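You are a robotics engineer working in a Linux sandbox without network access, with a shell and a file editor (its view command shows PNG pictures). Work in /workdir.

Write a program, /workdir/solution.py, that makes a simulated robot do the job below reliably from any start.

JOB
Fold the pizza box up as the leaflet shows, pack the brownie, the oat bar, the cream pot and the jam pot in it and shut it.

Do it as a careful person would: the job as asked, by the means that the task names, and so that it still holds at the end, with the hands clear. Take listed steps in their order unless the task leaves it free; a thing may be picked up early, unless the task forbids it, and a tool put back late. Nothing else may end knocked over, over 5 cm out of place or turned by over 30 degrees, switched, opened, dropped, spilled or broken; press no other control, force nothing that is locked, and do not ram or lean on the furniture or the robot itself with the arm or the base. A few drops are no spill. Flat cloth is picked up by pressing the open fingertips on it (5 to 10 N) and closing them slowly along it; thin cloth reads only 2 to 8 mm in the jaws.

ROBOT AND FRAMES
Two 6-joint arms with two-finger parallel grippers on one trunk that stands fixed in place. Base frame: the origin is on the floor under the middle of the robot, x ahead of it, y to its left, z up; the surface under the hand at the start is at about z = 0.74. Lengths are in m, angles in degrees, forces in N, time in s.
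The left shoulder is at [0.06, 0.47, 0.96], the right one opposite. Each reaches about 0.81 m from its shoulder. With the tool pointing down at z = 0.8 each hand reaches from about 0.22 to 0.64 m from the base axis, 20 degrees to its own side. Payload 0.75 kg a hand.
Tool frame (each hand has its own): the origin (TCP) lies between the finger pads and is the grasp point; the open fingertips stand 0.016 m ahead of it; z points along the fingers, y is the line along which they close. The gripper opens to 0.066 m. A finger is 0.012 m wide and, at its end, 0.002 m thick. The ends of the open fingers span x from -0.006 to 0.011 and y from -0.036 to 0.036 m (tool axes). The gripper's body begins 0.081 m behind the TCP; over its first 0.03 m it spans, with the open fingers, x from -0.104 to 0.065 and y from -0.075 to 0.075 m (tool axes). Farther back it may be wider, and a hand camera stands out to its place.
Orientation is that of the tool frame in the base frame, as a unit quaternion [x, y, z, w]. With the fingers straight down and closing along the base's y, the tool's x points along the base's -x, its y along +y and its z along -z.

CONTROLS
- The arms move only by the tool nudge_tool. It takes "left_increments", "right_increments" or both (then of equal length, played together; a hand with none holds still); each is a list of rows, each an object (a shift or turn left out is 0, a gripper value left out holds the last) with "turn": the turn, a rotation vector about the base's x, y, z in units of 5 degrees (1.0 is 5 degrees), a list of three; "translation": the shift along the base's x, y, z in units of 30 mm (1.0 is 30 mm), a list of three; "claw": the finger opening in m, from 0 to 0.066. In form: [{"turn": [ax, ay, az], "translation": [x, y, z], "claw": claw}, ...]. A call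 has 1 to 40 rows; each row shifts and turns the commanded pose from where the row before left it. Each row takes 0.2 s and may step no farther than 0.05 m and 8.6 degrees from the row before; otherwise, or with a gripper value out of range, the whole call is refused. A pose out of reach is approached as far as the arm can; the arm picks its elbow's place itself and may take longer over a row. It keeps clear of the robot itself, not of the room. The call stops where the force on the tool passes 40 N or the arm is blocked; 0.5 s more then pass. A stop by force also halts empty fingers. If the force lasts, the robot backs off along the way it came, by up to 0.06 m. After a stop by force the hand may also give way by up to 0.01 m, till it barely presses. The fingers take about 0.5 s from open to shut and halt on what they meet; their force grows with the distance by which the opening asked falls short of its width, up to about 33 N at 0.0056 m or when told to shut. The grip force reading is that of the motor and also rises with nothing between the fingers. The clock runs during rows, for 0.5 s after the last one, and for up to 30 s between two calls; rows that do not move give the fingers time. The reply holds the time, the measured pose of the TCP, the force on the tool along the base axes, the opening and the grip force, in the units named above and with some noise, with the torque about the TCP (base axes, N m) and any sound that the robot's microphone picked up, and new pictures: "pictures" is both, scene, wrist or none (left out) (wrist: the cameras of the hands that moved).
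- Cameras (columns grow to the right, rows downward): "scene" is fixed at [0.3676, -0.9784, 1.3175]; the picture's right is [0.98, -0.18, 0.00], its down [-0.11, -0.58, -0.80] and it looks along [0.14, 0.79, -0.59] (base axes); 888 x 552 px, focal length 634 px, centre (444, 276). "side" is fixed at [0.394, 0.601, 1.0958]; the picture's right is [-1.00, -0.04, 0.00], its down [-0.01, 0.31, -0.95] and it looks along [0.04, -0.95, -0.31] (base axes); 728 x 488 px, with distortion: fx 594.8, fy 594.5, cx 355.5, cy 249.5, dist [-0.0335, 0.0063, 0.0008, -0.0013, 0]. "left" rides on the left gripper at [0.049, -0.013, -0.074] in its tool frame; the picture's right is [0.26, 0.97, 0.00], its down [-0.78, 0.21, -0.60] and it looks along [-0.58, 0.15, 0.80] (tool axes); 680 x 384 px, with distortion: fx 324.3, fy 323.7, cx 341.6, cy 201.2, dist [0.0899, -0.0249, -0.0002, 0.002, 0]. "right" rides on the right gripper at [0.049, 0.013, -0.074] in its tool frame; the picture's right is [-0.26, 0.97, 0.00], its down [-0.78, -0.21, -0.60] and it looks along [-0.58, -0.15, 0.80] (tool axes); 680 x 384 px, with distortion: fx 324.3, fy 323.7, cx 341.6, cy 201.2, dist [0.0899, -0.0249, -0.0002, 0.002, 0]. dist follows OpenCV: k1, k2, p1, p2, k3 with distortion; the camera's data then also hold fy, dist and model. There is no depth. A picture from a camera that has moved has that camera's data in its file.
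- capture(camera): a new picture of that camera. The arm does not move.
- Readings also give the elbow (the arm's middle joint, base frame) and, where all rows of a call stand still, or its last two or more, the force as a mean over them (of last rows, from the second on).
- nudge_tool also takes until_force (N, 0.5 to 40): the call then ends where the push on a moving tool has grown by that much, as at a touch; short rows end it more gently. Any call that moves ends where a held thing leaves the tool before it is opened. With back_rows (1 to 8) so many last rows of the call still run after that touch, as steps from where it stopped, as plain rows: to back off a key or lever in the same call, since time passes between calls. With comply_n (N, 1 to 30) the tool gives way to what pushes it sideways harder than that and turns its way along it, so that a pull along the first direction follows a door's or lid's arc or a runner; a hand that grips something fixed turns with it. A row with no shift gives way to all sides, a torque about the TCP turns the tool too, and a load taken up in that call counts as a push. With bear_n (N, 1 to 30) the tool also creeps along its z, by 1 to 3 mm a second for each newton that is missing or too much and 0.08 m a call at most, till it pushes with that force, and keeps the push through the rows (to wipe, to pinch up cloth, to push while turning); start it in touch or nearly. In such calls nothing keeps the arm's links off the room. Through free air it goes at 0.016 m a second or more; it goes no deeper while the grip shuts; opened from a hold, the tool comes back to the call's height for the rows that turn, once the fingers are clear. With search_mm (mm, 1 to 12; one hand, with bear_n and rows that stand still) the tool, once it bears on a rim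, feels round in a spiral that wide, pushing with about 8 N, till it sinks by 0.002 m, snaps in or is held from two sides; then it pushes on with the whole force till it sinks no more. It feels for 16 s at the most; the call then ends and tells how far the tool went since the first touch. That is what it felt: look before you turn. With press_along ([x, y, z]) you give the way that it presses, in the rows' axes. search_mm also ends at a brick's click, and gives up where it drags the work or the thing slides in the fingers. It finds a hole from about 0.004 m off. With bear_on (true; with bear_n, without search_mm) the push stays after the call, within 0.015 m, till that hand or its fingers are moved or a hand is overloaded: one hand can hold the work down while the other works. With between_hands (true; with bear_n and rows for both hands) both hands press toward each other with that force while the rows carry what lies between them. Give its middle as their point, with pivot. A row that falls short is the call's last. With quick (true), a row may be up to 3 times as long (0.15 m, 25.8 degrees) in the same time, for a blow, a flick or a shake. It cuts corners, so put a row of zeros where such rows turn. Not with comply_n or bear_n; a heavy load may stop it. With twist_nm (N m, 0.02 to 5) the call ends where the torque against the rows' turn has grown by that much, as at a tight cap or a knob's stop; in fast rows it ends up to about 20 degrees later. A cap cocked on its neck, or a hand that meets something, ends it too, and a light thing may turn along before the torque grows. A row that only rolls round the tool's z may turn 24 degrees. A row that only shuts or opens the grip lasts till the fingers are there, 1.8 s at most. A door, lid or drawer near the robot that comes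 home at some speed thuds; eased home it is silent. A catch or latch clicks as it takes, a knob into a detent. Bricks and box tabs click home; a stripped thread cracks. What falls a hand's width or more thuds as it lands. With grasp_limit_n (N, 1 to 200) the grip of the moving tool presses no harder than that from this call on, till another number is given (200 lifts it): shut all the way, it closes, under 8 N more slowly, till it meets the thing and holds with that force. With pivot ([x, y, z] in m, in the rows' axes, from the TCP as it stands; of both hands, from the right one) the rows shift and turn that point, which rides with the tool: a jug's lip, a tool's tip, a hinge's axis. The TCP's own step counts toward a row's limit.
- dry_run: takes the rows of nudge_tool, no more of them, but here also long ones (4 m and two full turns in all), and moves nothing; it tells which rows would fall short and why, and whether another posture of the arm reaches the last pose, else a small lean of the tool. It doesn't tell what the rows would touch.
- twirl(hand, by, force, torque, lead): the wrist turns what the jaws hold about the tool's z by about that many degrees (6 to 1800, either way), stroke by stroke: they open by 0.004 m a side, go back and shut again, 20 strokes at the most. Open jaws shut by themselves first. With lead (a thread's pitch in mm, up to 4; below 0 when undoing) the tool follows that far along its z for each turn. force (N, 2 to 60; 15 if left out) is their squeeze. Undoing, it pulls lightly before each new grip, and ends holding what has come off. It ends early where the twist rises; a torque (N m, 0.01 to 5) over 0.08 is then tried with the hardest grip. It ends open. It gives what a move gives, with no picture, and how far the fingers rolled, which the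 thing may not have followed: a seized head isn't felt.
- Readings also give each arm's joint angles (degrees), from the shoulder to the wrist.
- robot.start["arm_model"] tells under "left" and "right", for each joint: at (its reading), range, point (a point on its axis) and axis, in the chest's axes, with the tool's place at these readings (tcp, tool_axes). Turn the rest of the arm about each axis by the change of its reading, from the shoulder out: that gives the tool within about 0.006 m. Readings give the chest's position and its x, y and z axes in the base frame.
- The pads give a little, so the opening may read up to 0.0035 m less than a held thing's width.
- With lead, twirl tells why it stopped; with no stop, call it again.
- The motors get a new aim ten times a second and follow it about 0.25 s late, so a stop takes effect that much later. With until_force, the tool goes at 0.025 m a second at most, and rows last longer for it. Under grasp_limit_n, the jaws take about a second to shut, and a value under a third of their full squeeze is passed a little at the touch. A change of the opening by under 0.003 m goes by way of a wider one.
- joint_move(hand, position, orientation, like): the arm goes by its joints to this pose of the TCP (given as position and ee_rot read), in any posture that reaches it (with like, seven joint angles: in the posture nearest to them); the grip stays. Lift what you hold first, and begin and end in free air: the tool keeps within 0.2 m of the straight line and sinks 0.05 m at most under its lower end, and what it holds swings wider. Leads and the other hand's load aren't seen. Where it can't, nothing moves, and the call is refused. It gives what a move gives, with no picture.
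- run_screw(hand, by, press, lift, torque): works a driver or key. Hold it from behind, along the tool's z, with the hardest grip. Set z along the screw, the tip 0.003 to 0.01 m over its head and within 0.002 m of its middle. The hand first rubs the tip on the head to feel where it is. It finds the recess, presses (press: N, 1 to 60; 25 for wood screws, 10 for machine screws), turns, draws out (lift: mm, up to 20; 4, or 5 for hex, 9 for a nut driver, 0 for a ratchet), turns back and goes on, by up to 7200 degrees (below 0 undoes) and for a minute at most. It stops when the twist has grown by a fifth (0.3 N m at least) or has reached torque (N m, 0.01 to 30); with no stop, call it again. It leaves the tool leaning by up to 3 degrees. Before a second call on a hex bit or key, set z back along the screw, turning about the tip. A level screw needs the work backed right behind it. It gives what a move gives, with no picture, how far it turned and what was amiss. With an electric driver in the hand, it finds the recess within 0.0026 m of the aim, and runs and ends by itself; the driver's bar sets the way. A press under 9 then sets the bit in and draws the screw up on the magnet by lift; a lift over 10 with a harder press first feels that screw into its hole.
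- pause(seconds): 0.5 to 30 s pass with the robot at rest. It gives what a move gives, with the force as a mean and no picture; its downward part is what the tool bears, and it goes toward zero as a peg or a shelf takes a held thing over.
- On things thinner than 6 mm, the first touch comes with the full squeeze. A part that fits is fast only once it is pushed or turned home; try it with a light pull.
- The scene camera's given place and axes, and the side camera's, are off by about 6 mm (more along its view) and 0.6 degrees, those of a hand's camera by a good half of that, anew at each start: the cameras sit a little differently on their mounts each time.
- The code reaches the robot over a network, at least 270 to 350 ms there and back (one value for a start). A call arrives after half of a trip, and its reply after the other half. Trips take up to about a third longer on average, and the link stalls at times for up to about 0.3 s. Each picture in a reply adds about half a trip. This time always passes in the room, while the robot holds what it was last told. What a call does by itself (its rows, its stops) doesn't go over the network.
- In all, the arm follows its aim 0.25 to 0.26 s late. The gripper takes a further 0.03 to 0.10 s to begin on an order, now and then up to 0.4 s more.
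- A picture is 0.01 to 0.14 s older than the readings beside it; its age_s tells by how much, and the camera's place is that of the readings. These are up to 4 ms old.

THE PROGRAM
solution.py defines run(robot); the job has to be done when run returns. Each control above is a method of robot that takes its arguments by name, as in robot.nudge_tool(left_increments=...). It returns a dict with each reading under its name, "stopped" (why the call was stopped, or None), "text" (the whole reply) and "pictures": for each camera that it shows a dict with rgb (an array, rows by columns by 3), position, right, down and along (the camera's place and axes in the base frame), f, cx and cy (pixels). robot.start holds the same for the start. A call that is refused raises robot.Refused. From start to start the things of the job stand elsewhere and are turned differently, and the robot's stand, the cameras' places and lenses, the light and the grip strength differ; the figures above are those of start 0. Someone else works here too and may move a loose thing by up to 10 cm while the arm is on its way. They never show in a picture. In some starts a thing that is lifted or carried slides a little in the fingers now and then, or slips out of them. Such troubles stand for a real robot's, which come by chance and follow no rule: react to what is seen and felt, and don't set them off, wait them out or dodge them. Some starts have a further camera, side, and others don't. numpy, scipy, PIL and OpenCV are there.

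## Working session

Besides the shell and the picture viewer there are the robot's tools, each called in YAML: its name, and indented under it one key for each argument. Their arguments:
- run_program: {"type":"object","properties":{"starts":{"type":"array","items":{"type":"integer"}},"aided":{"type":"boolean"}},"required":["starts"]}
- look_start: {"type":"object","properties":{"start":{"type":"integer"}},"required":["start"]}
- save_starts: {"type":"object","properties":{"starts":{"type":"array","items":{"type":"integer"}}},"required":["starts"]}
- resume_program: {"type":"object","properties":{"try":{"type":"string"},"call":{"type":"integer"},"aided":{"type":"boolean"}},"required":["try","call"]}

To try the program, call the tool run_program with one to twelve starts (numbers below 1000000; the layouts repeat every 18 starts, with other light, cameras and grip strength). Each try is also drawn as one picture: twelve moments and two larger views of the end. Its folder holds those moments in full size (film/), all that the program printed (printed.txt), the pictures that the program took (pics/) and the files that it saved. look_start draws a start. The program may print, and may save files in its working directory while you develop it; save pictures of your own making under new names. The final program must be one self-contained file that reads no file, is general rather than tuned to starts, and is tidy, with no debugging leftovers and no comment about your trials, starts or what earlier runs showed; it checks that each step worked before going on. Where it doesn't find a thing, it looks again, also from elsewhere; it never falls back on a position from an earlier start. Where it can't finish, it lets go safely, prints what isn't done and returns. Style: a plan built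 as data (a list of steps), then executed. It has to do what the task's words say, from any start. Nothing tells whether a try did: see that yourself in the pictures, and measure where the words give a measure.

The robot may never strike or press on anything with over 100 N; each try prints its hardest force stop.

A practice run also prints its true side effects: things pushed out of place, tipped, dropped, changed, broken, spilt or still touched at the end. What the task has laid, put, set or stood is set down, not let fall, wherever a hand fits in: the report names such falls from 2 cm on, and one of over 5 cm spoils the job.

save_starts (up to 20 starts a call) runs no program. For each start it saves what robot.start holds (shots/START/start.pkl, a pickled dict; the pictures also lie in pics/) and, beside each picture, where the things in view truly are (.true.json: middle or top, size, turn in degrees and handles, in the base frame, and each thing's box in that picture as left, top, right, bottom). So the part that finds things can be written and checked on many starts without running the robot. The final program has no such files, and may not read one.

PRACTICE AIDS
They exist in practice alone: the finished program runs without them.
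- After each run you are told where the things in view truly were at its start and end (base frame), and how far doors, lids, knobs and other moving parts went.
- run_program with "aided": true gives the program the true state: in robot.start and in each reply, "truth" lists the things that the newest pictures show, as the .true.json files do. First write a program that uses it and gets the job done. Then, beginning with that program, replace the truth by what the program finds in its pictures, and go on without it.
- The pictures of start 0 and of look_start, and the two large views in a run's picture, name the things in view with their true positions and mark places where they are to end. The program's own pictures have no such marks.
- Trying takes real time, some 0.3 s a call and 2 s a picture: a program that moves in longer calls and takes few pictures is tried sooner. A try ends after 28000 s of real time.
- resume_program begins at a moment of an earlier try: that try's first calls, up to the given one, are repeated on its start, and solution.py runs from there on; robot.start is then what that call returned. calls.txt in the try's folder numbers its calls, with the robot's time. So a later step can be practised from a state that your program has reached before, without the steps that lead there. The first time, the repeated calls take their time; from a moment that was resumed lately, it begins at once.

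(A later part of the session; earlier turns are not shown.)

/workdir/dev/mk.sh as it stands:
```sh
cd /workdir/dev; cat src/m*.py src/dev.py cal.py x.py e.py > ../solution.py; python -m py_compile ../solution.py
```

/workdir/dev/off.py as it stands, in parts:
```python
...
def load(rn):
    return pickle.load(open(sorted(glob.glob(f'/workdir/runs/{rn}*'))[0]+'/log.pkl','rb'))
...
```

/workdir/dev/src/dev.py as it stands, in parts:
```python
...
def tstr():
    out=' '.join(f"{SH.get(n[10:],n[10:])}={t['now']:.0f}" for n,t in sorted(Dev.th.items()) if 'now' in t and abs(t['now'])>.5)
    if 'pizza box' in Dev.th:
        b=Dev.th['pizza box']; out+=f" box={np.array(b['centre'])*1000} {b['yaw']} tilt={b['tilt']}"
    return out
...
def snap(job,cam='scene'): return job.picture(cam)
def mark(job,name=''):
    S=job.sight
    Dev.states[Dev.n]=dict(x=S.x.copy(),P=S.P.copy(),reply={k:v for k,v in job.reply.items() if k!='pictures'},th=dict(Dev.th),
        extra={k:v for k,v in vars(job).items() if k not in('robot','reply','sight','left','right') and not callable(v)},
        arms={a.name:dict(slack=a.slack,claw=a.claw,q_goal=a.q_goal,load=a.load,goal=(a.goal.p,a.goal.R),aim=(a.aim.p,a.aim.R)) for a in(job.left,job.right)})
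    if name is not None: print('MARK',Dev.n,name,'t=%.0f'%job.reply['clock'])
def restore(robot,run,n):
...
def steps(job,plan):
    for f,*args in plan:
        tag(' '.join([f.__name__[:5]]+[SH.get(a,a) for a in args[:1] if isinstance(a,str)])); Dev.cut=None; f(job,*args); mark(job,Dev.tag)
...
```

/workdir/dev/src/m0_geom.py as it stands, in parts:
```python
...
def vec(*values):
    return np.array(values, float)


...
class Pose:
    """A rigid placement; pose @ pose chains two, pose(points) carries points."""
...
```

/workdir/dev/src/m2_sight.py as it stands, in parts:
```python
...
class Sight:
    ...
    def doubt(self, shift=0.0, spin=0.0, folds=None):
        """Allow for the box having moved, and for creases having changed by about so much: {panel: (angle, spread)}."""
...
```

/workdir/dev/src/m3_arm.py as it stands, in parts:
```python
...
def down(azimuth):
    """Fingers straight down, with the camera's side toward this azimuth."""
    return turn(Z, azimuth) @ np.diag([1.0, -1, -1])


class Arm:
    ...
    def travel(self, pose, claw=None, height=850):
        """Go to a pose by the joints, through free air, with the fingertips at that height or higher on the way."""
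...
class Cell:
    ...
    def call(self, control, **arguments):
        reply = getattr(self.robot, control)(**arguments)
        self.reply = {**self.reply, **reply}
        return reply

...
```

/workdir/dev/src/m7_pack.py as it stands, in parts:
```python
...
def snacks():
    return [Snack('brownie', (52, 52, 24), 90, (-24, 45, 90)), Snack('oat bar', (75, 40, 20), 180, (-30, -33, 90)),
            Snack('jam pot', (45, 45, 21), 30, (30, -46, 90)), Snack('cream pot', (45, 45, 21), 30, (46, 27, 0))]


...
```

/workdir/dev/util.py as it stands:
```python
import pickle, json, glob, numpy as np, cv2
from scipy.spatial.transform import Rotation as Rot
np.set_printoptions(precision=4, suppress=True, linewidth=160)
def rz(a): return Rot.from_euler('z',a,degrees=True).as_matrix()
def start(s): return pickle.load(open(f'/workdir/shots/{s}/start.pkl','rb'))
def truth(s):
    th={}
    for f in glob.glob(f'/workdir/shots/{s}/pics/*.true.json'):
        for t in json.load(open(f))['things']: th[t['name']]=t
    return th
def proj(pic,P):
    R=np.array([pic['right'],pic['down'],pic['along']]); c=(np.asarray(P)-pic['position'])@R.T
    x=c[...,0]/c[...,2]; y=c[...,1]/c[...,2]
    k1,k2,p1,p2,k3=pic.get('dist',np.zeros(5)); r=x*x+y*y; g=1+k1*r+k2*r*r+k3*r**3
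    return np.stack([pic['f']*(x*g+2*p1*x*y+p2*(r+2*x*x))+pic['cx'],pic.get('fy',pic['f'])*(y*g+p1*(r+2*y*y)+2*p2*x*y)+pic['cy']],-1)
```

```bash
cd /workdir/dev; cat src/m6_lid.py src/m7_pack.py src/dev.py e.py; cat off.py v.py
```

```text
def lid_pose(rise):
    """The lid's pose in the box frame, with its plane so far up from lying open: first the back wall turns, then the lid on it."""
    return folded({**dict.fromkeys(NAMES, 0), 'back wall': min(rise, 90), 'lid': max(0, rise - 90)})['lid']


def poke(job, y, z):
    """The pose with the tips of the left hand's shut fingers here, coming from in front of the box."""
    return job.sight.box @ Pose([10, y - 1.4, z - 1.4], turn(X, 45) @ down(0))


def park(arm):
    arm.travel(Pose([300, 330 if arm.name == 'left' else -560, 1000], down(180)), claw=OPEN)


def hold_front(job):
    """Press on the front wall with the left hand, to keep the box down and in its place."""
    arm = job.left
    arm.travel(poke(job, -130, 110), claw=OPEN)
    job.sight.doubt(2, 0.5)
    job.sight.update(job.picture('left'))
    arm.move(poke(job, -100, 75), poke(job, -81, 54), claw=0, step=10)
    arm.settle(poke(job, -81, 52))
    arm.move(poke(job, -81, 46), push=wrench(-13 * Z, 0 * Z), wait=2, free=False)


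def let_go(job):
    arm = job.left
    arm.move(arm.goal + 4 * Z, push=np.zeros(6), free=False, wait=1)
    arm.move(arm.goal + 20 * Z, poke(job, -150, 130), step=15)
    park(arm)


def lift_lid(job):
    """Lift the lid by its left wing, far enough for it to stay clear of the table."""
    sight, arm = job.sight, job.right

    def grip(rise):
        return sight.box @ Pose(lid_pose(rise)(vec(-80, 255, 20)), turn(X, min(0.4 * rise, 25)) @ down(-90))

    job.hover(lambda: grip(0) + 80 * Z)
    arm.move(grip(0) + 35 * Z, grip(0), claw=30, step=12)
    arm.settle(grip(0))
    arm.move(arm.goal, claw=0, wait=5, free=False, grasp_limit_n=10)
    arm.move(*map(grip, range(3, 73, 3)), free=False, wait=10)
    snap(job); print(tstr())
    arm.move(*map(grip, range(69, 29, -3)), free=False, wait=2)
    arm.move(arm.goal, claw=30, wait=3, free=False, grasp_limit_n=200)
    arm.move(arm.goal + 60 * Z, arm.goal + 100 * Z, claw=[30, OPEN])
    sight.doubt(folds={'lid': (0, 4), 'left lid wing': (92, 4)})
    job.look({'back wall': (0, 50)}, 3)


def behind_lid(job, rise, out=0):
    """The pose with the right fingertips on the lid's outside, near its far edge."""
    tilt = np.interp(rise, [90, 160], [45, 25])
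    corner = 4.8 * abs(np.sin(np.radians(180 - rise - tilt)))
    return job.sight.box @ Pose(lid_pose(rise)(vec(0, np.interp(rise, [120, 160], [285, 255]) + out, -corner)), turn(X, -tilt) @ down(-90))


def get_behind(job):
    arm = job.right
    start = max(8, job.sight.angles['back wall'] + job.sight.angles['lid'] - 16)
    arm.travel(behind_lid(job, start, 65), claw=44, height=1020)
    arm.move(behind_lid(job, start), step=15)
    return start


def push_lid(job, start, end, **options):
    return job.right.move(*(behind_lid(job, rise) for rise in np.linspace(start, end, int(abs(end - start) / 3) + 2)[1:]), **options)


def raise_lid(job):
    arm = job.right
    start = get_behind(job)
    push_lid(job, start, 125, wait=10)
    snap(job); print(tstr())
    push_lid(job, 125, 50)
    arm.move(behind_lid(job, 50, 70))
    job.sight.doubt(folds={'lid': (12, 4), 'right back ear': (88, 3), 'left back ear': (88, 3)})
    job.look({'back wall': (30, 80)}, 3)


def tuck_flap(job):
    """Bring the lid down with the right hand; take it over by its flap with the left; then, with the right hand
    standing behind the box as a stop, push the flap in behind the front wall."""
    sight, right, left = job.sight, job.right, job.left
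    poses = folded({**sight.angles, 'back wall': 88, 'lid': 72})
    far, near, touch = (poses['lid flap']([0, 327, -gap])[1:] for gap in (28, 8, -3))

    def stop(back, z):
        return sight.box @ Pose([0, 105.4 + back, z], turn(X, -3) @ down(-90))

    left.travel(poke(job, -130, 110), claw=OPEN)
    sight.doubt(3, 0.7)
    sight.update(job.picture('left'))
    left.move(poke(job, -125, 70), poke(job, -105, 34), poke(job, -96, 28), claw=0, step=12)
    left.settle(poke(job, -94, 28))
    start = get_behind(job)
    push_lid(job, start, 160)
    right.settle(behind_lid(job, 160))
    snap(job); print('down', tstr()); mark(job, 'handover')
    left.move(poke(job, -118, 45), poke(job, -122, far[1] - 10), poke(job, *far), poke(job, *near), step=12)
    left.settle(poke(job, *near))
    left.move(poke(job, *touch), step=4)
    left.settle(poke(job, *touch), tries=2)
    snap(job); snap(job, 'left'); print('touch', touch, sight.box.inv()(left.pose.p), tstr())
    right.move(right.goal + 25 * Z, stop(30, 95), stop(20, 25), stop(16, 6), step=20)
    snap(job); print('off', tstr())
    right.settle(stop(0, 4))
    right.move(stop(0, 0), push=wrench(-18 * Z, 0 * Z), free=False, wait=2)
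    snap(job); print('stop', tstr()); mark(job, 'stop')
    for y, z in [(-77, (touch[1] + 72) / 2), (-75.5, 72), (-76, 62), (-77.5, 50)]:
        left.move(poke(job, y, z), step=5)
        left.settle(poke(job, y, z), tries=4)
        snap(job, 'left'); print(y, z, sight.box.inv()(left.pose.p), tstr())
    left.move(poke(job, -92, 50), poke(job, -120, 52), poke(job, -150, 110), step=8)
    right.move(right.goal + 3 * Z, push=np.zeros(6), free=False)
    right.move(stop(15, 20), stop(20, 110))
    left.move(left.goal, claw=OPEN, wait=2)
    snap(job); snap(job, 'left'); print('in', tstr())


def press_lid(job):
    sight, arm = job.sight, job.right

    def top(z):
        return sight.box @ Pose([0, -55, z], down(-90))

    arm.move(top(115), top(70), top(55), top(43), step=12)
    arm.settle(top(43))
    snap(job); print('pressed', tstr())
    arm.move(top(60), top(160), step=15)


class Snack:
    """A thing to pack: its size, the turn that leaves it looking the same, and its spot in the box (x, y, azimuth)."""

    def __init__(self, name, size, symmetry, spot):
        self.name, self.size, self.symmetry, self.spot = name, vec(*size), symmetry, spot
        self.pose, self.base = None, 5


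def snacks():
    return [Snack('brownie', (52, 52, 24), 90, (-24, 45, 90)), Snack('oat bar', (75, 40, 20), 180, (-30, -33, 90)),
            Snack('jam pot', (45, 45, 21), 30, (30, -46, 90)), Snack('cream pot', (45, 45, 21), 30, (46, 27, 0))]


def grip_at(place, azimuth, tilt):
    """The pose that holds a snack standing at this place, with the hand leaning toward its camera's side."""
    return Pose(place + 7 * Z, turn(Z, azimuth) @ turn(Y, tilt) @ down(0))


def choose_grips(arm, snack, place, azimuths):
    """The most upright poses in which an arm can take a snack and set it down at a place."""
    yaw = np.degrees(np.arctan2(*snack.pose.R[1::-1, 0]))
    for tilt in (0, 10, 20, 30):
        takes = [grip_at(snack.pose.p, yaw + change, tilt) for change in range(0, 360, snack.symmetry)]
        leaves = [grip_at(place, azimuth, tilt) for azimuth in azimuths]
        takes, leaves = ([pose for pose in poses if arm.reaches(pose) and arm.reaches(pose + 60 * Z)] for poses in (takes, leaves))
        if takes and leaves:
            return [min(poses, key=lambda pose: abs(arm.solve(pose)[0][5])) for poses in (takes, leaves)]
    return None


def above(grip):
    return grip + 78 * Z + 15 * grip.R[:, 0] + -25 * grip.R[:, 2] * [1, 1, 0]


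def carry(job, arm, snack, place, azimuths, clear):
    take, leave = choose_grips(arm, snack, place, azimuths)
    arm.travel(above(take), claw=OPEN)
    snap(job, arm.name); print(snack.name, 'tilt', np.degrees(np.arccos(-take.R[2, 2])).round(), 'q6', arm.q[5].round())
    arm.move(take + 45 * Z, take + 28 * Z, step=15)
    arm.settle(take + 28 * Z)
    arm.move(take, step=8)
    arm.settle(take, tries=2)
    arm.move(arm.goal, claw=0, free=False, wait=6, grasp_limit_n=4)
    snap(job, arm.name); print('  held', arm.width, arm.reading('finger_force'), take.inv()(arm.pose.p))
    height = job.sight.box.p[2] + clear
    arm.move(Pose([*take.p[:2], height], take.R), step=12)
    arm.travel(Pose([*leave.p[:2], height], leave.R), height=0)
    arm.settle(Pose([*leave.p[:2], height], leave.R), 2)
    arm.move(leave + 10 * Z, step=10)
    arm.settle(leave + 8 * Z, tries=2)
    arm.move(leave, step=3, wait=1)
    arm.settle(leave, tries=1)
    print('  down', arm.width, arm.reading('finger_force'), leave.inv()(arm.pose.p))
    arm.move(arm.goal, claw=min(OPEN, snack.size[1] + 9), free=False, wait=4, grasp_limit_n=200)
    arm.move(arm.goal + 30 * Z, arm.goal + 60 * Z, above(leave), claw=[arm.claw, arm.claw, OPEN], step=15)
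    snap(job, arm.name); t = Dev.th[snack.name]; print('  set', np.array(t['centre']) * 1000 - place, t['yaw'], t['tilt'], 't=%.0f' % job.reply['clock'])


def locate(job, snack):
    t = Dev.th[snack.name]
    snack.pose = Pose([*(1000 * np.array(t['centre'][:2])), job.sight.box.p[2] + snack.base], turn(Z, t['yaw']))


def pack(job, snack):
    box = job.sight.box
    relay = vec(max(job.edge + 45, 320), -56, box.p[2])
    locate(job, snack)
    carry(job, job.left, snack, relay, [120, 90, 150], 45)
    job.left.travel(Pose([330, 230, 950], down(150)))
    snack.base = 0
    locate(job, snack)
    carry(job, job.right, snack, box([*snack.spot[:2], CARD]), job.sight['box'][3] + snack.spot[2] + vec(0, 180), 66)


import pickle, time, os, traceback
np.set_printoptions(precision=1, suppress=True, linewidth=220)
SH={'right side':'RS','left side':'LS','right front ear':'RFE','left front ear':'LFE','right back ear':'RBE','left back ear':'LBE','front wall':'FW','wall top':'WT','inner wall':'IW','back wall':'BW','right lid wing':'RW','left lid wing':'LW','lid flap':'LF'}
class Dev:
    log=[]; n=0; states={}; th={}; new={}; job=None; tag=''; loud=False; cut=None; show=(); split=0
def _call(self, control, **kw):
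    rep=Dev.call0(self,control,**kw); Dev.n+=1; Dev.job=self
    keep={k:v for k,v in rep.items() if k!='pictures'}
    if rep.get('pictures'): keep['pictures']={c:{**d,'rgb':cv2.imencode('.jpg',np.asarray(d['rgb']),[1,96,cv2.IMWRITE_JPEG_SAMPLING_FACTOR,cv2.IMWRITE_JPEG_SAMPLING_FACTOR_444])[1]} for c,d in rep['pictures'].items()}
    Dev.log.append((Dev.tag,keep,(control,kw,(self.sight.x.copy(),self.sight.P.copy()) if rep.get('pictures') else None),Dev.n))
    Dev.new={t['name']:t for t in rep.get('truth',[])} if rep.get('pictures') else {}; Dev.th.update(Dev.new)
    return rep
Dev.call0=Cell.call; Cell.call=_call
def truth(name): return Dev.th.get('pizza box '+name,{}).get('now',np.nan)
def _send(self,rows,free,**kw):
    loud=Dev.loud==3 or (Dev.loud and not free and (Dev.loud==2 or 'grasp_limit_n' in kw))
    if loud and Dev.split and len(rows)>Dev.split:
        for i in range(0,len(rows),Dev.split):
            rep=_send(self,rows[i:i+Dev.split],free,**kw)
            if rep['stopped']: break
        return rep
    if loud: kw.setdefault('pictures','wrist')
    goal=self.goal; rep=Dev.send0(self,rows,free,**kw)
    extra=' | '.join(l for l in rep['text'].split('\n') if not l.startswith(('left','right','clock','chest','stopped','stops so','picture','truth')) and l.strip())[:150]
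    if loud or rep["stopped"] or 'sound' in rep['text']:
        if Dev.cut and self.name=='right':
            a,b=Dev.cut.tips(); where=f"in{a} out{b} F={(self.reading('wrist_force')@Dev.cut.frame.R).round()} slid={self.job.sight.box.inv()(np.array(Dev.th['pizza box']['centre'])*1000)@PANELS[Dev.cut.name].out:.0f} q4={self.q[3]:.0f},{self.q[4]:.0f}"
        else:
            B=self.job.sight.box; now=self.pose; where=f"p={B.inv()(now.p)} d={(now.p-goal.p)@B.R} dr={rotvec(now.R@goal.R.T)@B.R} F={(self.reading('wrist_force')@B.R).round()}"
        print(Dev.n,Dev.tag,self.name[0],where,f"w={self.width:.1f} g={self.reading('finger_force'):.0f}",(rep['stopped'] or '')[:80],extra,(' '.join(f'{SH.get(n,n)}={truth(n)}' for n in Dev.show) if Dev.show else tstr()) if rep.get('pictures') else '')
    return rep
Dev.send0=Arm.send; Arm.send=_send
def _sec(self,job,name):
    Dev.sec0(self,job,name); Dev.cut=self
Dev.sec0=Section.__init__; Section.__init__=_sec
def _look(self,ranges=None,shift=6):
    t=time.process_time(); n=Dev.n; Dev.look0(self,ranges,shift); S=self.sight
    b=Dev.th.get('pizza box'); err=f"box={S['box'][[0,1,3]].round()}"+(f" e={S['box'][:2]-np.array(b['centre'][:2])*1000}" if b else '')
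    bad=' '.join(f'{SH.get(k,k)}={S.angles[k]:.0f}/{truth(k):.0f}' for k in NAMES if k in (ranges or {}) or abs(S.angles[k]-truth(k))>4)
    if ranges or Dev.n>n+2 or bad: print('  see',Dev.n,Dev.tag,'RETRY'*(Dev.n>n+2),bad,err,'t=%.0f'%self.reply['clock'])
    mark(self,None)
Dev.look0=Job.look; Job.look=_look
def tstr():
    out=' '.join(f"{SH.get(n[10:],n[10:])}={t['now']:.0f}" for n,t in sorted(Dev.th.items()) if 'now' in t and abs(t['now'])>.5)
    if 'pizza box' in Dev.th:
        b=Dev.th['pizza box']; out+=f" box={np.array(b['centre'])*1000} {b['yaw']} tilt={b['tilt']}"
    return out
def tag(t): Dev.tag=t
def snap(job,cam='scene'): return job.picture(cam)
def mark(job,name=''):
    S=job.sight
    Dev.states[Dev.n]=dict(x=S.x.copy(),P=S.P.copy(),reply={k:v for k,v in job.reply.items() if k!='pictures'},th=dict(Dev.th),
        extra={k:v for k,v in vars(job).items() if k not in('robot','reply','sight','left','right') and not callable(v)},
        arms={a.name:dict(slack=a.slack,claw=a.claw,q_goal=a.q_goal,load=a.load,goal=(a.goal.p,a.goal.R),aim=(a.aim.p,a.aim.R)) for a in(job.left,job.right)})
    if name is not None: print('MARK',Dev.n,name,'t=%.0f'%job.reply['clock'])
def restore(robot,run,n):
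    import glob
    d=[f for f in sorted(glob.glob(f'/workdir/runs/{run}*/states.pkl'))][0]; Dev.states=pickle.load(open(d,'rb')); st=Dev.states[n]; Dev.states={k:v for k,v in Dev.states.items() if k<=n}
    class R:
        start={**st['reply'],**robot.start}
        def __getattr__(s,k): return getattr(robot,k)
    job=Job(R()); job.sight.x,job.sight.P=st['x'],st['P']; Dev.n=n; Dev.th=st['th']; vars(job).update(st['extra'])
    for a in(job.left,job.right):
        v=dict(st['arms'][a.name]); v['goal']=Pose(*v['goal']); v['aim']=Pose(*v['aim']); vars(a).update(v)
    return job
def steps(job,plan):
    for f,*args in plan:
        tag(' '.join([f.__name__[:5]]+[SH.get(a,a) for a in args[:1] if isinstance(a,str)])); Dev.cut=None; f(job,*args); mark(job,Dev.tag)
def run(robot):
    try: main(robot)
    except Trouble as e: print('TROUBLE',Dev.n,Dev.tag,e)
    finally:
        print('END',tstr())
        Dev.log.append(('start',dict(robot.start),None,-1))
        pickle.dump(Dev.log,open('log.pkl','wb')); pickle.dump(Dev.states,open('states.pkl','wb'))


def main(robot):
    if robot.start['clock']>1:
        job=restore(robot,'074_start0',581); arm=job.right
        job.station=vec(410,-205,185); steps(job,[(keep_station,)])
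        park(arm); calibrate(job,job.left)
        steps(job,[(hold_front,),(lift_lid,),(raise_lid,),(let_go,)])
        job.look(); mark(job,'raised')
        for s in snacks(): steps(job,[(pack,s)])
        job.look(); mark(job,'packed')
        steps(job,[(tuck_flap,),(press_lid,)])
        for k in range(3):
            snap(job); print(tstr()); job.call('pause',seconds=5)
        return
    job=Job(robot); Dev.th={t['name']:t for t in robot.start['truth']}
    steps(job,[(survey,)]); park(job.right); calibrate(job,job.left); arm=job.left
    for spot in ([400,150,1050],[400,30,1000],[380,250,1000]):
        arm.travel(Pose(spot,down(180))); snap(job,'left')
    snap(job); arm.travel(Pose([330,230,950],down(150))); snap(job)
    for s in snacks():
        if s.name not in Dev.th: print('no',s.name); continue
        locate(job,s); g=choose_grips(arm,s,vec(380,-56,740),[120,90,150])
        if not g: print('no grip',s.name); continue
        arm.travel(above(g[0])); snap(job,'left')
    mark(job,'end')
import sys,pickle,glob,time
exec(''.join(open(f).read() for f in sorted(glob.glob('/workdir/dev/src/m*.py'))+['/workdir/dev/x.py']))
np.set_printoptions(precision=1,suppress=True,linewidth=200)
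def load(rn):
    return pickle.load(open(sorted(glob.glob(f'/workdir/runs/{rn}*'))[0]+'/log.pkl','rb'))
def cell(log):
    class R: start={**pickle.load(open('/workdir/shots/0/start.pkl','rb')),**log[-1][1]}
    job=Job(R); job.log=log; return job
def pic(job,e,cam=None,state=True):
    for k in job.log[:-1]:
        if k[3]<=e[3]: job.reply={**job.reply,**k[1]}
    cam=cam or list(e[1]['pictures'])[0]
    if state and e[2][2]: job.sight.x,job.sight.P=(a.copy() for a in e[2][2])
    d=e[1]['pictures'][cam]; d={**d,'rgb':d['rgb'] if d['rgb'].ndim==3 else cv2.imdecode(d['rgb'],1)}
    return Picture(cam,d,None if cam=='scene' else getattr(job,cam).q)
def tr(e): return {t['name'].replace('pizza box ',''):t for t in e[1].get('truth',[])}

def draw(S,p,among=None,scale=1.5):
    S.mask_fingers(p); n,_,px,nm,_=S.outline(p,among); im=cv2.resize(np.ascontiguousarray((255*(p.rgb[:,:,::-1]/255.)**.8).astype(np.uint8)),None,fx=scale,fy=scale)
    if len(n):
        off,found,lit=p.edges(px,nm,2.5)
        for q,o,f,l in zip(px,off,found,lit): cv2.circle(im,tuple(((q+.5)*scale).astype(int)),1,(0,255,0) if f and abs(o)<1.5 else (0,0,255) if l else (255,0,0),-1)
    return im
def show(ims,cols=2):
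    h=max(i.shape[0] for i in ims); w=max(i.shape[1] for i in ims); ims=[np.pad(i,((0,h-i.shape[0]),(0,w-i.shape[1]),(0,0))) for i in ims]
    while len(ims)%cols: ims.append(ims[0]*0)
    cv2.imwrite('/workdir/dev/a.png',np.vstack([np.hstack(ims[r:r+cols]) for r in range(0,len(ims),cols)]))
def entries(log): return {e[3]:e for e in log}
# usage: v.py run cols width  n:cam[:x0,y0,x1,y1] ...
import sys,glob
from util import *
r=sys.argv[1].split('_'); run=sorted(glob.glob(f'/workdir/runs/{int(r[0]):03d}_*'+(f'start{r[1]}' if r[1:] else '')))[0]; cols,w=int(sys.argv[2]),int(sys.argv[3])
log=pickle.load(open(run+'/log.pkl','rb')); ims=[]
ent={e[3] if len(e)>3 else i+1:e for i,e in enumerate(log)}
for a in sys.argv[4:]:
    t=a.split(':'); cam={'r':'right','l':'left','s':'scene','d':'side'}[t[1]]
    ns=[int(t[0])] if '-' not in t[0] else range(int(t[0].split('-')[0]),int(t[0].split('-')[1])+1)
    for n in ns:
        if n not in ent or cam not in ent[n][1].get('pictures',{}): continue
        im=ent[n][1]['pictures'][cam]['rgb']; im=(im if im.ndim==3 else cv2.imdecode(im,1))[:,:,::-1]
        if len(t)>2: c=list(map(int,t[2].split(','))); im=im[c[1]:c[3],c[0]:c[2]]
        im=(255*(im/255.)**.8).astype(np.uint8)
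        im=cv2.resize(im,(w,int(im.shape[0]*w/im.shape[1])),interpolation=cv2.INTER_AREA if w<im.shape[1] else cv2.INTER_CUBIC)
        cv2.putText(im,f'{n} {ent[n][0]}',(4,16),0,.55,(0,0,255),2); ims.append(im)
h=max(i.shape[0] for i in ims); ims=[np.pad(i,((0,h-i.shape[0]),(0,0),(0,0))) for i in ims]
while len(ims)%cols: ims.append(np.zeros_like(ims[0]))
cv2.imwrite('/workdir/dev/a.png',np.vstack([np.hstack(ims[r:r+cols]) for r in range(0,len(ims),cols)]))
```

```bash
cd /workdir/dev; cat > e.py <<'E'


def main(robot):
    if robot.start['clock']>1:
        job=restore(robot,'075_start0',632); arm=job.right
        job.sight.doubt(folds={'wall top':(92,2),'inner wall':(87,2)})
        for s in snacks(): steps(job,[(pack,s)])
        mark(job,'packed')
        steps(job,[(tuck_flap,),(press_lid,)])
        for k in range(3):
            snap(job); print(tstr()); job.call('pause',seconds=5)
        return
E
sh mk.sh; tail -15 /workdir/runs/075_start0/printed.txt; tail -3 /workdir/runs/075_start0/calls.txt; python -c "
import pickle; print(sorted(pickle.load(open('/workdir/runs/075_start0/states.pkl','rb')))[-5:])"
```

```text
  see 589 keep_  RS=89/90 box=[ 410. -207.  184.] e=[-0.3  0.6] t=1150
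MARK 589 keep_ t=1150
MARK 605 hold_ t=1185
  see 608 lift_  WT=81/90 IW=99/89 box=[ 414. -212.  184.] e=[ 3.5 -4. ] t=1190
FW=90 IW=87 LBE=88 LFE=90 LW=90 LS=89 lid=10 LF=72 RBE=88 RFE=90 RW=99 RS=90 WT=92 box=[ 410. -206.  742.] -175.0 tilt=1
  see 617 lift_  WT=81/92 IW=99/87 BW=22/-0 box=[ 413. -211.  184.] e=[ 4.3 -4.3] t=1213
MARK 617 lift_ t=1213
BW=91 FW=89 IW=87 LBE=88 LFE=90 LW=91 LS=90 lid=32 LF=72 RBE=88 RFE=90 RW=99 RS=90 WT=92 box=[ 409. -206.  742.] -176.0 tilt=0
  see 629 raise RETRY WT=81/92 IW=99/86 BW=36/38 box=[ 412. -212.  184.] e=[ 3.4 -5.8] t=1250
MARK 629 raise t=1250
MARK 632 let_g t=1259
TROUBLE 641 let_g the box cannot be made out
END BW=37 FW=89 IW=86 LBE=89 LFE=90 LW=91 LS=90 lid=12 LF=72 RBE=88 RFE=90 RW=99 RS=90 WT=93 box=[ 408. -206.  741.] -176.0 tilt=0
639 1269.5 s capture
640 1270.0 s capture
641 1274.7 s nudge_tool
[605, 608, 617, 629, 632]
```

resume_program:
  try: "075_start0"
  call: 632
  aided: true

```text
start 0: the program crashed; ended at 1499 s after 156 calls; force stops 2, the hardest at 40 N; side effects: none; picture: runs/076_start0/film.png
truly, at the start (base frame, m): pizza box middle [0.462, -0.25, 0.741], turned 169.0 degrees; brownie middle [0.557, 0.09, 0.757], turned -98.0 degrees; pizza box inside top [0.462, -0.252, 0.743], turned 169.0 degrees; oat bar middle [0.535, 0.0, 0.755], turned -15.0 degrees; cream pot middle [0.449, 0.113, 0.755], turned -102.0 degrees; jam pot middle [0.431, 0.025, 0.755], turned -102.0 degrees; pizza box right side middle [0.356, -0.23, 0.741], turned to 0.0 degrees (shut 90.0, open 0.0); pizza box right front ear middle [0.378, -0.116, 0.741], turned to -0.0 degrees (shut 90.0, open 0.0); pizza box front wall middle [0.484, -0.139, 0.741], turned to -0.0 degrees (shut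 90.0, open 0.0); pizza box wall top middle [0.488, -0.114, 0.741], turned to 0.0 degrees (shut 90.0, open 0.0); pizza box right back ear middle [0.335, -0.34, 0.741], turned to 0.0 degrees (shut 90.0, open 0.0); pizza box back wall middle [0.441, -0.361, 0.741], turned to -0.0 degrees (shut 90.0, open 0.0); pizza box inner wall middle [0.493, -0.09, 0.741], turned to 0.0 degrees (shut 90.0, open 0.0); snack tray middle [0.494, 0.057, 0.742], turned -102.0 degrees; pizza box left side middle [0.569, -0.27, 0.741], turned to 0.0 degrees (shut 90.0, open 0.0); pizza box left front ear middle [0.59, -0.157, 0.741], turned to -0.0 degrees (shut 90.0, open 0.0)
truly, at the end (base frame, m): pizza box middle [0.408, -0.206, 0.741], turned -176.0 degrees; brownie middle [0.436, -0.249, 0.755], turned -86.0 degrees; pizza box inside top [0.409, -0.208, 0.743], turned -176.0 degrees; oat bar middle [0.437, -0.179, 0.753], turned -86.0 degrees; cream pot middle [0.449, 0.113, 0.755], turned -102.0 degrees; jam pot middle [0.376, -0.066, 0.75], turned -119.0 degrees; pizza box wall top middle [0.402, -0.118, 0.784], turned to 92.6 degrees (shut 90.0, open 0.0); pizza box front wall middle [0.402, -0.114, 0.763], turned to 89.3 degrees (shut 90.0, open 0.0); pizza box inner wall middle [0.402, -0.121, 0.763], turned to 86.5 degrees (shut 90.0, open 0.0); pizza box right front ear middle [0.343, -0.122, 0.763], turned to 89.5 degrees (shut 90.0, open 0.0); snack tray middle [0.494, 0.058, 0.742], turned -102.0 degrees; pizza box left side middle [0.495, -0.2, 0.763], turned to 89.5 degrees (shut 90.0, open 0.0); pizza box right side middle [0.322, -0.212, 0.763], turned to 89.9 degrees (shut 90.0, open 0.0); pizza box left back ear middle [0.477, -0.29, 0.763], turned to 88.6 degrees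 (shut 90.0, open 0.0); pizza box right back ear middle [0.353, -0.299, 0.763], turned to 87.8 degrees (shut 90.0, open 0.0); pizza box back wall middle [0.416, -0.314, 0.755], turned to 37.3 degrees (shut 90.0, open 0.0)
truly, parts that move: pizza box right side turns from 90 (shut) to 0 (open) degrees: 0 at the start, 0 to 90 on the way, 89.9 at the end; pizza box right front ear turns from 90 (shut) to 0 (open) degrees: -0 at the start, -0 to 89.9 on the way, 89.5 at the end; pizza box front wall turns from 90 (shut) to 0 (open) degrees: -0 at the start, -0 to 90.5 on the way, 89.3 at the end; pizza box wall top turns from 90 (shut) to 0 (open) degrees: 0 at the start, 0 to 92.6 on the way, 92.6 at the end; pizza box right back ear turns from 90 (shut) to 0 (open) degrees: 0 at the start, 0 to 87.9 on the way, 87.8 at the end; pizza box back wall turns from 90 (shut) to 0 (open) degrees: -0 at the start, -0.4 to 37.3 on the way, 37.3 at the end; pizza box inner wall turns from 90 (shut) to 0 (open) degrees: 0 at the start, 0 to 97.7 on the way, 86.5 at the end; pizza box left side turns from 90 (shut) to 0 (open) degrees: 0 at the start, 0 to 89.5 on the way, 89.5 at the end
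1325
MARK 671 pack t=1325
oat bar tilt 30.0 q6 50.0
  held 38.5 5.3 [-0.6 -1.5 -1.8]
  down 38.5 5.5 [-0.1 -1.  -0.2]
  set [-2.  -3.   9.1] -60.0 0 t=1360
oat bar tilt 0.0 q6 -68.0
  held 38.9 3.2 [-0.4 -1.8  0.1]
  down 38.9 2.6 [-0.4 -0.1 -0.3]
  set [-3.2 -2.   9.1] -86.0 0 t=1393
MARK 713 pack t=1393
jam pot tilt 10.0 q6 12.0
  held 40.7 5.4 [ 4.4 -0.8  3.3]
727 pack l p=[ -32.2 -185.5   44.8] d=[-57.4 -27.7  -0.2] dr=[ 0.1 -0.5  7. ] F=[-4.  8. -0.] w=40.7 g=4 stopped in row 3 (left hand): the force on the tool passed its limit at 40 N (th  
  down 40.7 4.4 [ 0.4 -1.7  2.7]
  set [ -1.  -10.    9.1] -119.0 0 t=1430
738 pack l p=[  34.3 -201.6   68. ] d=[ -19.3  244.7 -141.2] dr=[  0.7   0.3 -27.7] F=[ 1. -6. -3.] w=65.9 g=0 stopped in row 5 (left hand): the force on the tool passed its limit at 40 N (th  
jam pot tilt 0.0 q6 -24.0
  held 33.300000000000004 3.0 [  33.6  -56.1 -111.1]
  down 33.300000000000004 2.8 [ -42.8  -32.  -106.8]
  set [ -3.5 101.9   6.1] -119.0 0 t=1466
MARK 763 pack t=1466
cream pot tilt 10.0 q6 2.0
  held 0.0 9.7 [ -26.7 -140.5  -52.7]
  down 0.0 9.9 [ 19.1  20.4 -59.4]
  set [ 72.  169.   14.1] -102.0 0 t=1496
END BW=37 FW=89 IW=86 LBE=89 LFE=90 LW=91 LS=90 lid=12 LF=72 RBE=88 RFE=90 RW=99 RS=90 WT=93 box=[ 408. -206.  741.] -176.0 tilt=0
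Traceback (most recent call last):
  File "solution.py", line 1359, in run
    try: main(robot)
         ~~~~^^^^^^^
  File "solution.py", line 1375, in main
    for s in snacks(): steps(job,[(pack,s)])
                       ~~~~~^^^^^^^^^^^^^^^^
  File "solution.py", line 1357, in steps
    tag(' '.join([f.__name__[:5]]+[SH.get(a,a) for a in args[:1] if isinstance(a,str)])); Dev.cut=None; f(job,*args); mark(job,Dev.tag)
                                                                                                        ~^^^^^^^^^^^
  File "solution.py", line 1287, in pack
    carry(job, job.right, snack, box([*snack.spot[:2], CARD]), job.sight['box'][3] + snack.spot[2] + vec(0, 180), 66)
    ~~~~~^^^^^^^^^^^^^^^^^^^^^^^^^^^^^^^^^^^^^^^^^^^^^^^^^^^^^^^^^^^^^^^^^^^^^^^^^^^^^^^^^^^^^^^^^^^^^^^^^^^^^^^^^^^^
  File "solution.py", line 1251, in carry
    take, leave = choose_grips(arm, snack, place, azimuths)
    ^^^^^^^^^^^
TypeError: cannot unpack non-iterable NoneType object
```

```bash
cd /workdir/dev; cat /workdir/runs/076_start0/printed.txt | cut -c1-330 | head -40; python v.py 76 3 560 715-745:l 715-760:r
```

```text
brownie tilt 20.0 q6 42.0
  held 45.1 2.8 [-0.3 -2.8  0.1]
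  down 45.1 2.9 [0.5 0.5 0.1]
  set [-1.  -2.  11.1] -149.0 0 t=1293
brownie tilt 0.0 q6 23.0
  held 45.900000000000006 2.7 [1.5 0.6 3. ]
  down 45.900000000000006 2.6 [ 0.2  0.6 -0.9]
  set [-3.2  6.2 11.1] -86.0 0 t=1325
MARK 671 pack t=1325
oat bar tilt 30.0 q6 50.0
  held 38.5 5.3 [-0.6 -1.5 -1.8]
  down 38.5 5.5 [-0.1 -1.  -0.2]
  set [-2.  -3.   9.1] -60.0 0 t=1360
oat bar tilt 0.0 q6 -68.0
  held 38.9 3.2 [-0.4 -1.8  0.1]
  down 38.9 2.6 [-0.4 -0.1 -0.3]
  set [-3.2 -2.   9.1] -86.0 0 t=1393
MARK 713 pack t=1393
jam pot tilt 10.0 q6 12.0
  held 40.7 5.4 [ 4.4 -0.8  3.3]
727 pack l p=[ -32.2 -185.5   44.8] d=[-57.4 -27.7  -0.2] dr=[ 0.1 -0.5  7. ] F=[-4.  8. -0.] w=40.7 g=4 stopped in row 3 (left hand): the force on the tool passed its limit at 40 N (th  
  down 40.7 4.4 [ 0.4 -1.7  2.7]
  set [ -1.  -10.    9.1] -119.0 0 t=1430
738 pack l p=[  34.3 -201.6   68. ] d=[ -19.3  244.7 -141.2] dr=[  0.7   0.3 -27.7] F=[ 1. -6. -3.] w=65.9 g=0 stopped in row 5 (left hand): the force on the tool passed its limit at 40 N (th  
jam pot tilt 0.0 q6 -24.0
  held 33.300000000000004 3.0 [  33.6  -56.1 -111.1]
  down 33.300000000000004 2.8 [ -42.8  -32.  -106.8]
  set [ -3.5 101.9   6.1] -119.0 0 t=1466
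MARK 763 pack t=1466
cream pot tilt 10.0 q6 2.0
  held 0.0 9.7 [ -26.7 -140.5  -52.7]
  down 0.0 9.9 [ 19.1  20.4 -59.4]
  set [ 72.  169.   14.1] -102.0 0 t=1496
END BW=37 FW=89 IW=86 LBE=89 LFE=90 LW=91 LS=90 lid=12 LF=72 RBE=88 RFE=90 RW=99 RS=90 WT=93 box=[ 408. -206.  741.] -176.0 tilt=0
Traceback (most recent call last):
  File "solution.py", line 1359, in run
```

View /workdir/runs/076_start0/film.png

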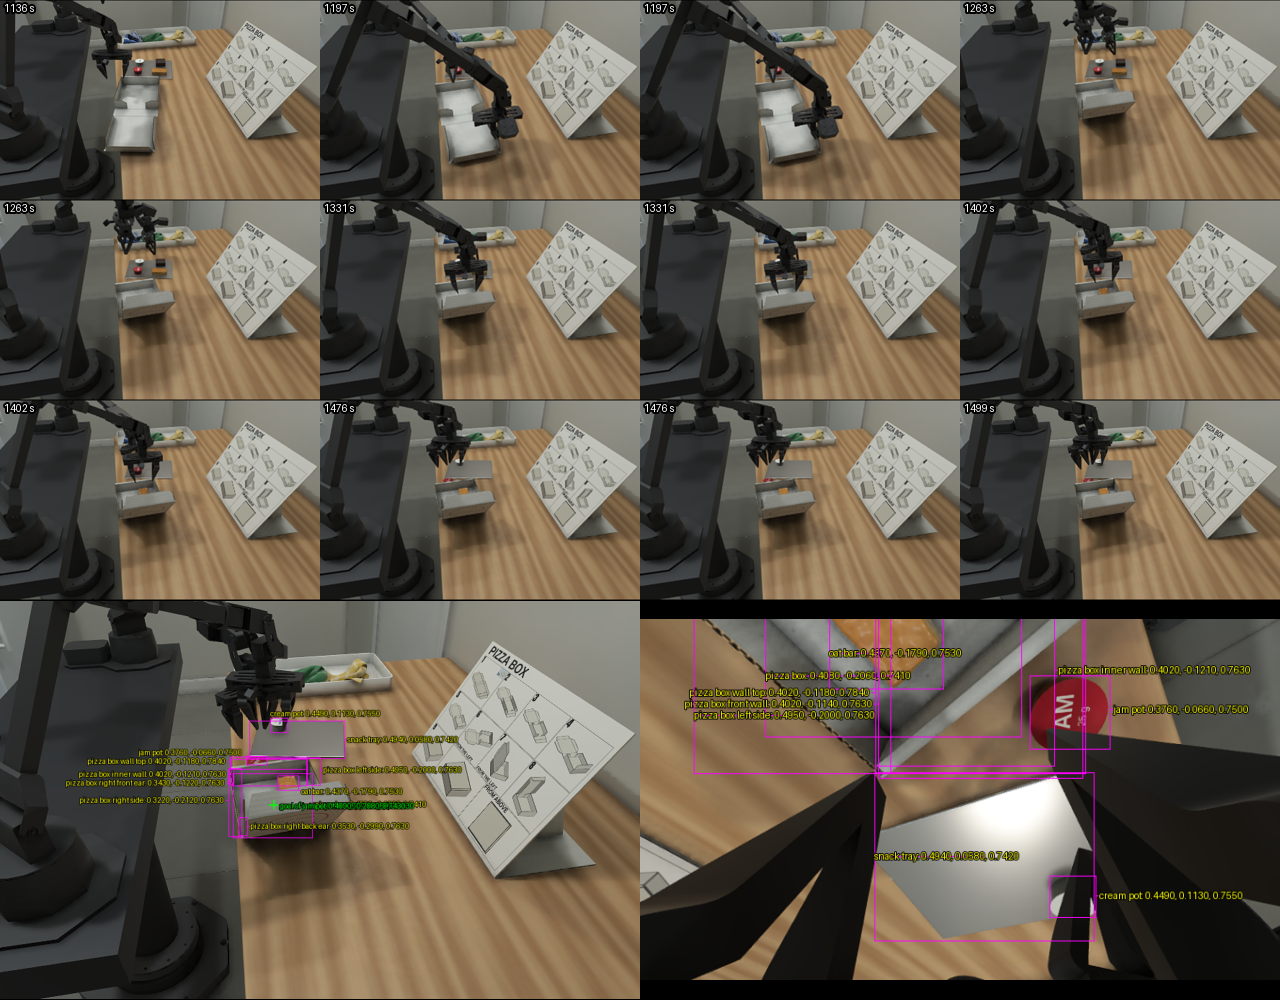

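```bash
cd /workdir/dev; python - <<'E'
import re
s=open('src/m7_pack.py').read()
s=s.replace("""vec(0, 180), 66)
""","""vec(0, 180), 66)
    job.right.travel(Pose([350, -370, 980], down(200)), height=950)
""")
open('src/m7_pack.py','w').write(s)
E
cat > e.py <<'E'


def main(robot):
    if robot.start['clock']>1:
        job=restore(robot,'076_start0',713); arm=job.right
        job.right.travel(Pose([350, -370, 980], down(200)), height=950)
        for s in snacks()[2:]: steps(job,[(pack,s)])
        mark(job,'packed')
        steps(job,[(tuck_flap,),(press_lid,)])
        for k in range(3):
            snap(job); print(tstr()); job.call('pause',seconds=5)
        return
E
sh mk.sh
```

```text
(no output)
```

resume_program:
  try: "076_start0"
  call: 713
  aided: true

```text
start 0: the program ran to its end; ended at 1653 s after 150 calls; force stops 0; side effects: snack box flap is still touched; picture: runs/077_start0/film.png
truly, at the start (base frame, m): pizza box middle [0.462, -0.25, 0.741], turned 169.0 degrees; brownie middle [0.557, 0.09, 0.757], turned -98.0 degrees; pizza box inside top [0.462, -0.252, 0.743], turned 169.0 degrees; oat bar middle [0.535, 0.0, 0.755], turned -15.0 degrees; cream pot middle [0.449, 0.113, 0.755], turned -102.0 degrees; jam pot middle [0.431, 0.025, 0.755], turned -102.0 degrees; pizza box right side middle [0.356, -0.23, 0.741], turned to 0.0 degrees (shut 90.0, open 0.0); pizza box right front ear middle [0.378, -0.116, 0.741], turned to -0.0 degrees (shut 90.0, open 0.0); pizza box front wall middle [0.484, -0.139, 0.741], turned to -0.0 degrees (shut 90.0, open 0.0); pizza box wall top middle [0.488, -0.114, 0.741], turned to 0.0 degrees (shut 90.0, open 0.0); pizza box right back ear middle [0.335, -0.34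, 0.741], turned to 0.0 degrees (shut 90.0, open 0.0); pizza box back wall middle [0.441, -0.361, 0.741], turned to -0.0 degrees (shut 90.0, open 0.0); pizza box inner wall middle [0.493, -0.09, 0.741], turned to 0.0 degrees (shut 90.0, open 0.0); snack tray middle [0.494, 0.057, 0.742], turned -102.0 degrees; pizza box left side middle [0.569, -0.27, 0.741], turned to 0.0 degrees (shut 90.0, open 0.0); pizza box left front ear middle [0.59, -0.157, 0.741], turned to -0.0 degrees (shut 90.0, open 0.0)
truly, at the end (base frame, m): pizza box middle [0.405, -0.172, 0.741], turned -176.0 degrees; brownie middle [0.432, -0.216, 0.755], turned -87.0 degrees; pizza box inside top [0.405, -0.174, 0.743], turned -176.0 degrees; oat bar middle [0.434, -0.145, 0.753], turned -86.0 degrees; cream pot middle [0.361, -0.206, 0.753], turned -176.0 degrees; jam pot middle [0.372, -0.13, 0.753], turned -87.0 degrees; pizza box lid flap middle [0.4, -0.095, 0.864], turned to -6.5 degrees (shut 90.0, open 0.0); pizza box wall top middle [0.399, -0.084, 0.784], turned to 92.5 degrees (shut 90.0, open 0.0); pizza box lid middle [0.406, -0.189, 0.82], turned to 71.9 degrees (shut 90.0, open 0.0); pizza box front wall middle [0.399, -0.08, 0.763], turned to 89.3 degrees (shut 90.0, open 0.0); pizza box inner wall middle [0.399, -0.087, 0.763], turned to 86.5 degrees (shut 90.0, open 0.0); pizza box left lid wing middle [0.487, -0.174, 0.806], turned to 90.8 degrees (shut 90.0, open 0.0); pizza box right lid wing middle [0.326, -0.185, 0.806], turned to 98.2 degrees (shut 90.0, open 0.0); pizza box left side middle [0.491, -0.166, 0.763], turned to 89.6 degrees (shut 90.0, open 0.0); pizza box right side middle [0.319, -0.178, 0.763], turned to 89.8 degrees (shut 90.0, open 0.0); pizza box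 back wall middle [0.411, -0.266, 0.763], turned to 84.0 degrees (shut 90.0, open 0.0)
truly, parts that move: pizza box right side turns from 90 (shut) to 0 (open) degrees: 0 at the start, 0 to 89.9 on the way, 89.8 at the end; pizza box right front ear turns from 90 (shut) to 0 (open) degrees: -0 at the start, -0 to 89.5 on the way, 89.5 at the end; pizza box front wall turns from 90 (shut) to 0 (open) degrees: -0 at the start, -0 to 89.3 on the way, 89.3 at the end; pizza box wall top turns from 90 (shut) to 0 (open) degrees: 0 at the start, 0 to 92.6 on the way, 92.5 at the end; pizza box right back ear turns from 90 (shut) to 0 (open) degrees: 0 at the start, 0 to 89.8 on the way, 87.7 at the end; pizza box back wall turns from 90 (shut) to 0 (open) degrees: -0 at the start, -0 to 90.4 on the way, 84 at the end; pizza box inner wall turns from 90 (shut) to 0 (open) degrees: 0 at the start, 0 to 86.5 on the way, 86.5 at the end; pizza box left side turns from 90 (shut) to 0 (open) degrees: 0 at the start, 0 to 89.6 on the way, 89.6 at the end

  held 41.4 2.5 [ 2.  -0.2  2. ]
  down 41.4 2.4 [ 0.7  0.3 -0.2]
  set [-3.5  3.9  9.1] -87.0 0 t=1467
MARK 758 pack t=1472
cream pot tilt 10.0 q6 3.0
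  held 42.2 4.0 [-2.3 -1.4  0.8]
  down 41.8 3.6 [2.3 1.  3. ]
  set [-2.   1.   9.1] -118.0 0 t=1501
cream pot tilt 0.0 q6 -8.0
  held 42.2 4.4 [-0.4 -1.7 -0.2]
  down 42.2 5.0 [-1.6  0.7  0.2]
  set [-3.2  3.8  9.1] -176.0 0 t=1541
MARK 801 pack t=1544
MARK 801 packed t=1544
down BW=37 FW=89 IW=86 LBE=89 LFE=90 LW=91 LS=89 lid=70 LF=72 RBE=88 RFE=90 RW=99 RS=90 WT=92 box=[ 409. -209.  741.] -176.0 tilt=0
MARK 813 handover t=1573
touch [-79.5  88.7] [  9.4 -80.6  88.5] BW=88 FW=89 IW=86 LBE=89 LFE=90 LW=91 LS=89 lid=74 LF=72 RBE=88 RFE=90 RW=99 RS=90 WT=92 box=[ 409. -210.  741.] -176.0 tilt=0
off BW=87 FW=89 IW=86 LBE=89 LFE=90 LW=91 LS=89 lid=75 LF=72 RBE=89 RFE=90 RW=99 RS=90 WT=92 box=[ 409. -210.  741.] -176.0 tilt=0
stop BW=90 FW=89 IW=86 LBE=90 LFE=90 LW=91 LS=89 lid=71 LF=85 RBE=90 RFE=90 RW=99 RS=90 WT=92 box=[ 409. -209.  741.] -176.0 tilt=0
MARK 829 stop t=1594
-77 80.33533016304258 [  9.8 -77.   81.5] BW=90 FW=89 IW=86 LBE=90 LFE=90 LW=91 LS=89 lid=72 LF=104 RBE=90 RFE=90 RW=99 RS=90 WT=92 box=[ 409. -209.  741.] -176.0 tilt=0
-75.5 72 [  9.7 -76.4  69.9] BW=90 FW=89 IW=86 LBE=90 LFE=90 LW=91 LS=89 lid=73 LF=106 RBE=90 RFE=90 RW=99 RS=90 WT=92 box=[ 409. -209.  741.] -176.0 tilt=0
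-76 62 [ 10.3 -77.6  61.4] BW=90 FW=89 IW=86 LBE=90 LFE=90 LW=91 LS=89 lid=74 LF=106 RBE=90 RFE=90 RW=99 RS=90 WT=92 box=[ 409. -209.  741.] -176.0 tilt=0
-77.5 50 [  9.3 -79.1  48.3] BW=77 FW=89 IW=86 LBE=89 LFE=90 LW=91 LS=89 lid=51 LF=106 RBE=89 RFE=90 RW=99 RS=90 WT=92 box=[ 408. -199.  741.] -176.0 tilt=0
in BW=51 FW=89 IW=86 LBE=88 LFE=90 LW=91 LS=89 lid=44 LF=72 RBE=88 RFE=90 RW=99 RS=90 WT=92 box=[ 405. -169.  741.] -176.0 tilt=0
MARK 851 tuck_ t=1620
pressed BW=87 FW=89 IW=86 LBE=88 LFE=90 LW=91 LS=90 lid=95 LF=-63 RBE=88 RFE=90 RW=98 RS=90 WT=92 box=[ 407. -168.  741.] -176.0 tilt=0
MARK 857 press t=1634
BW=84 FW=89 IW=86 LBE=88 LFE=90 LW=91 LS=90 lid=73 LF=-6 RBE=88 RFE=90 RW=98 RS=90 WT=92 box=[ 405. -172.  741.] -176.0 tilt=0
BW=84 FW=89 IW=86 LBE=88 LFE=90 LW=91 LS=90 lid=72 LF=-6 RBE=88 RFE=90 RW=98 RS=90 WT=92 box=[ 405. -172.  741.] -176.0 tilt=0
BW=84 FW=89 IW=86 LBE=88 LFE=90 LW=91 LS=90 lid=72 LF=-6 RBE=88 RFE=90 RW=98 RS=90 WT=92 box=[ 405. -172.  741.] -176.0 tilt=0
END BW=84 FW=89 IW=86 LBE=88 LFE=90 LW=91 LS=90 lid=72 LF=-6 RBE=88 RFE=90 RW=98 RS=90 WT=92 box=[ 405. -172.  741.] -176.0 tilt=0
```

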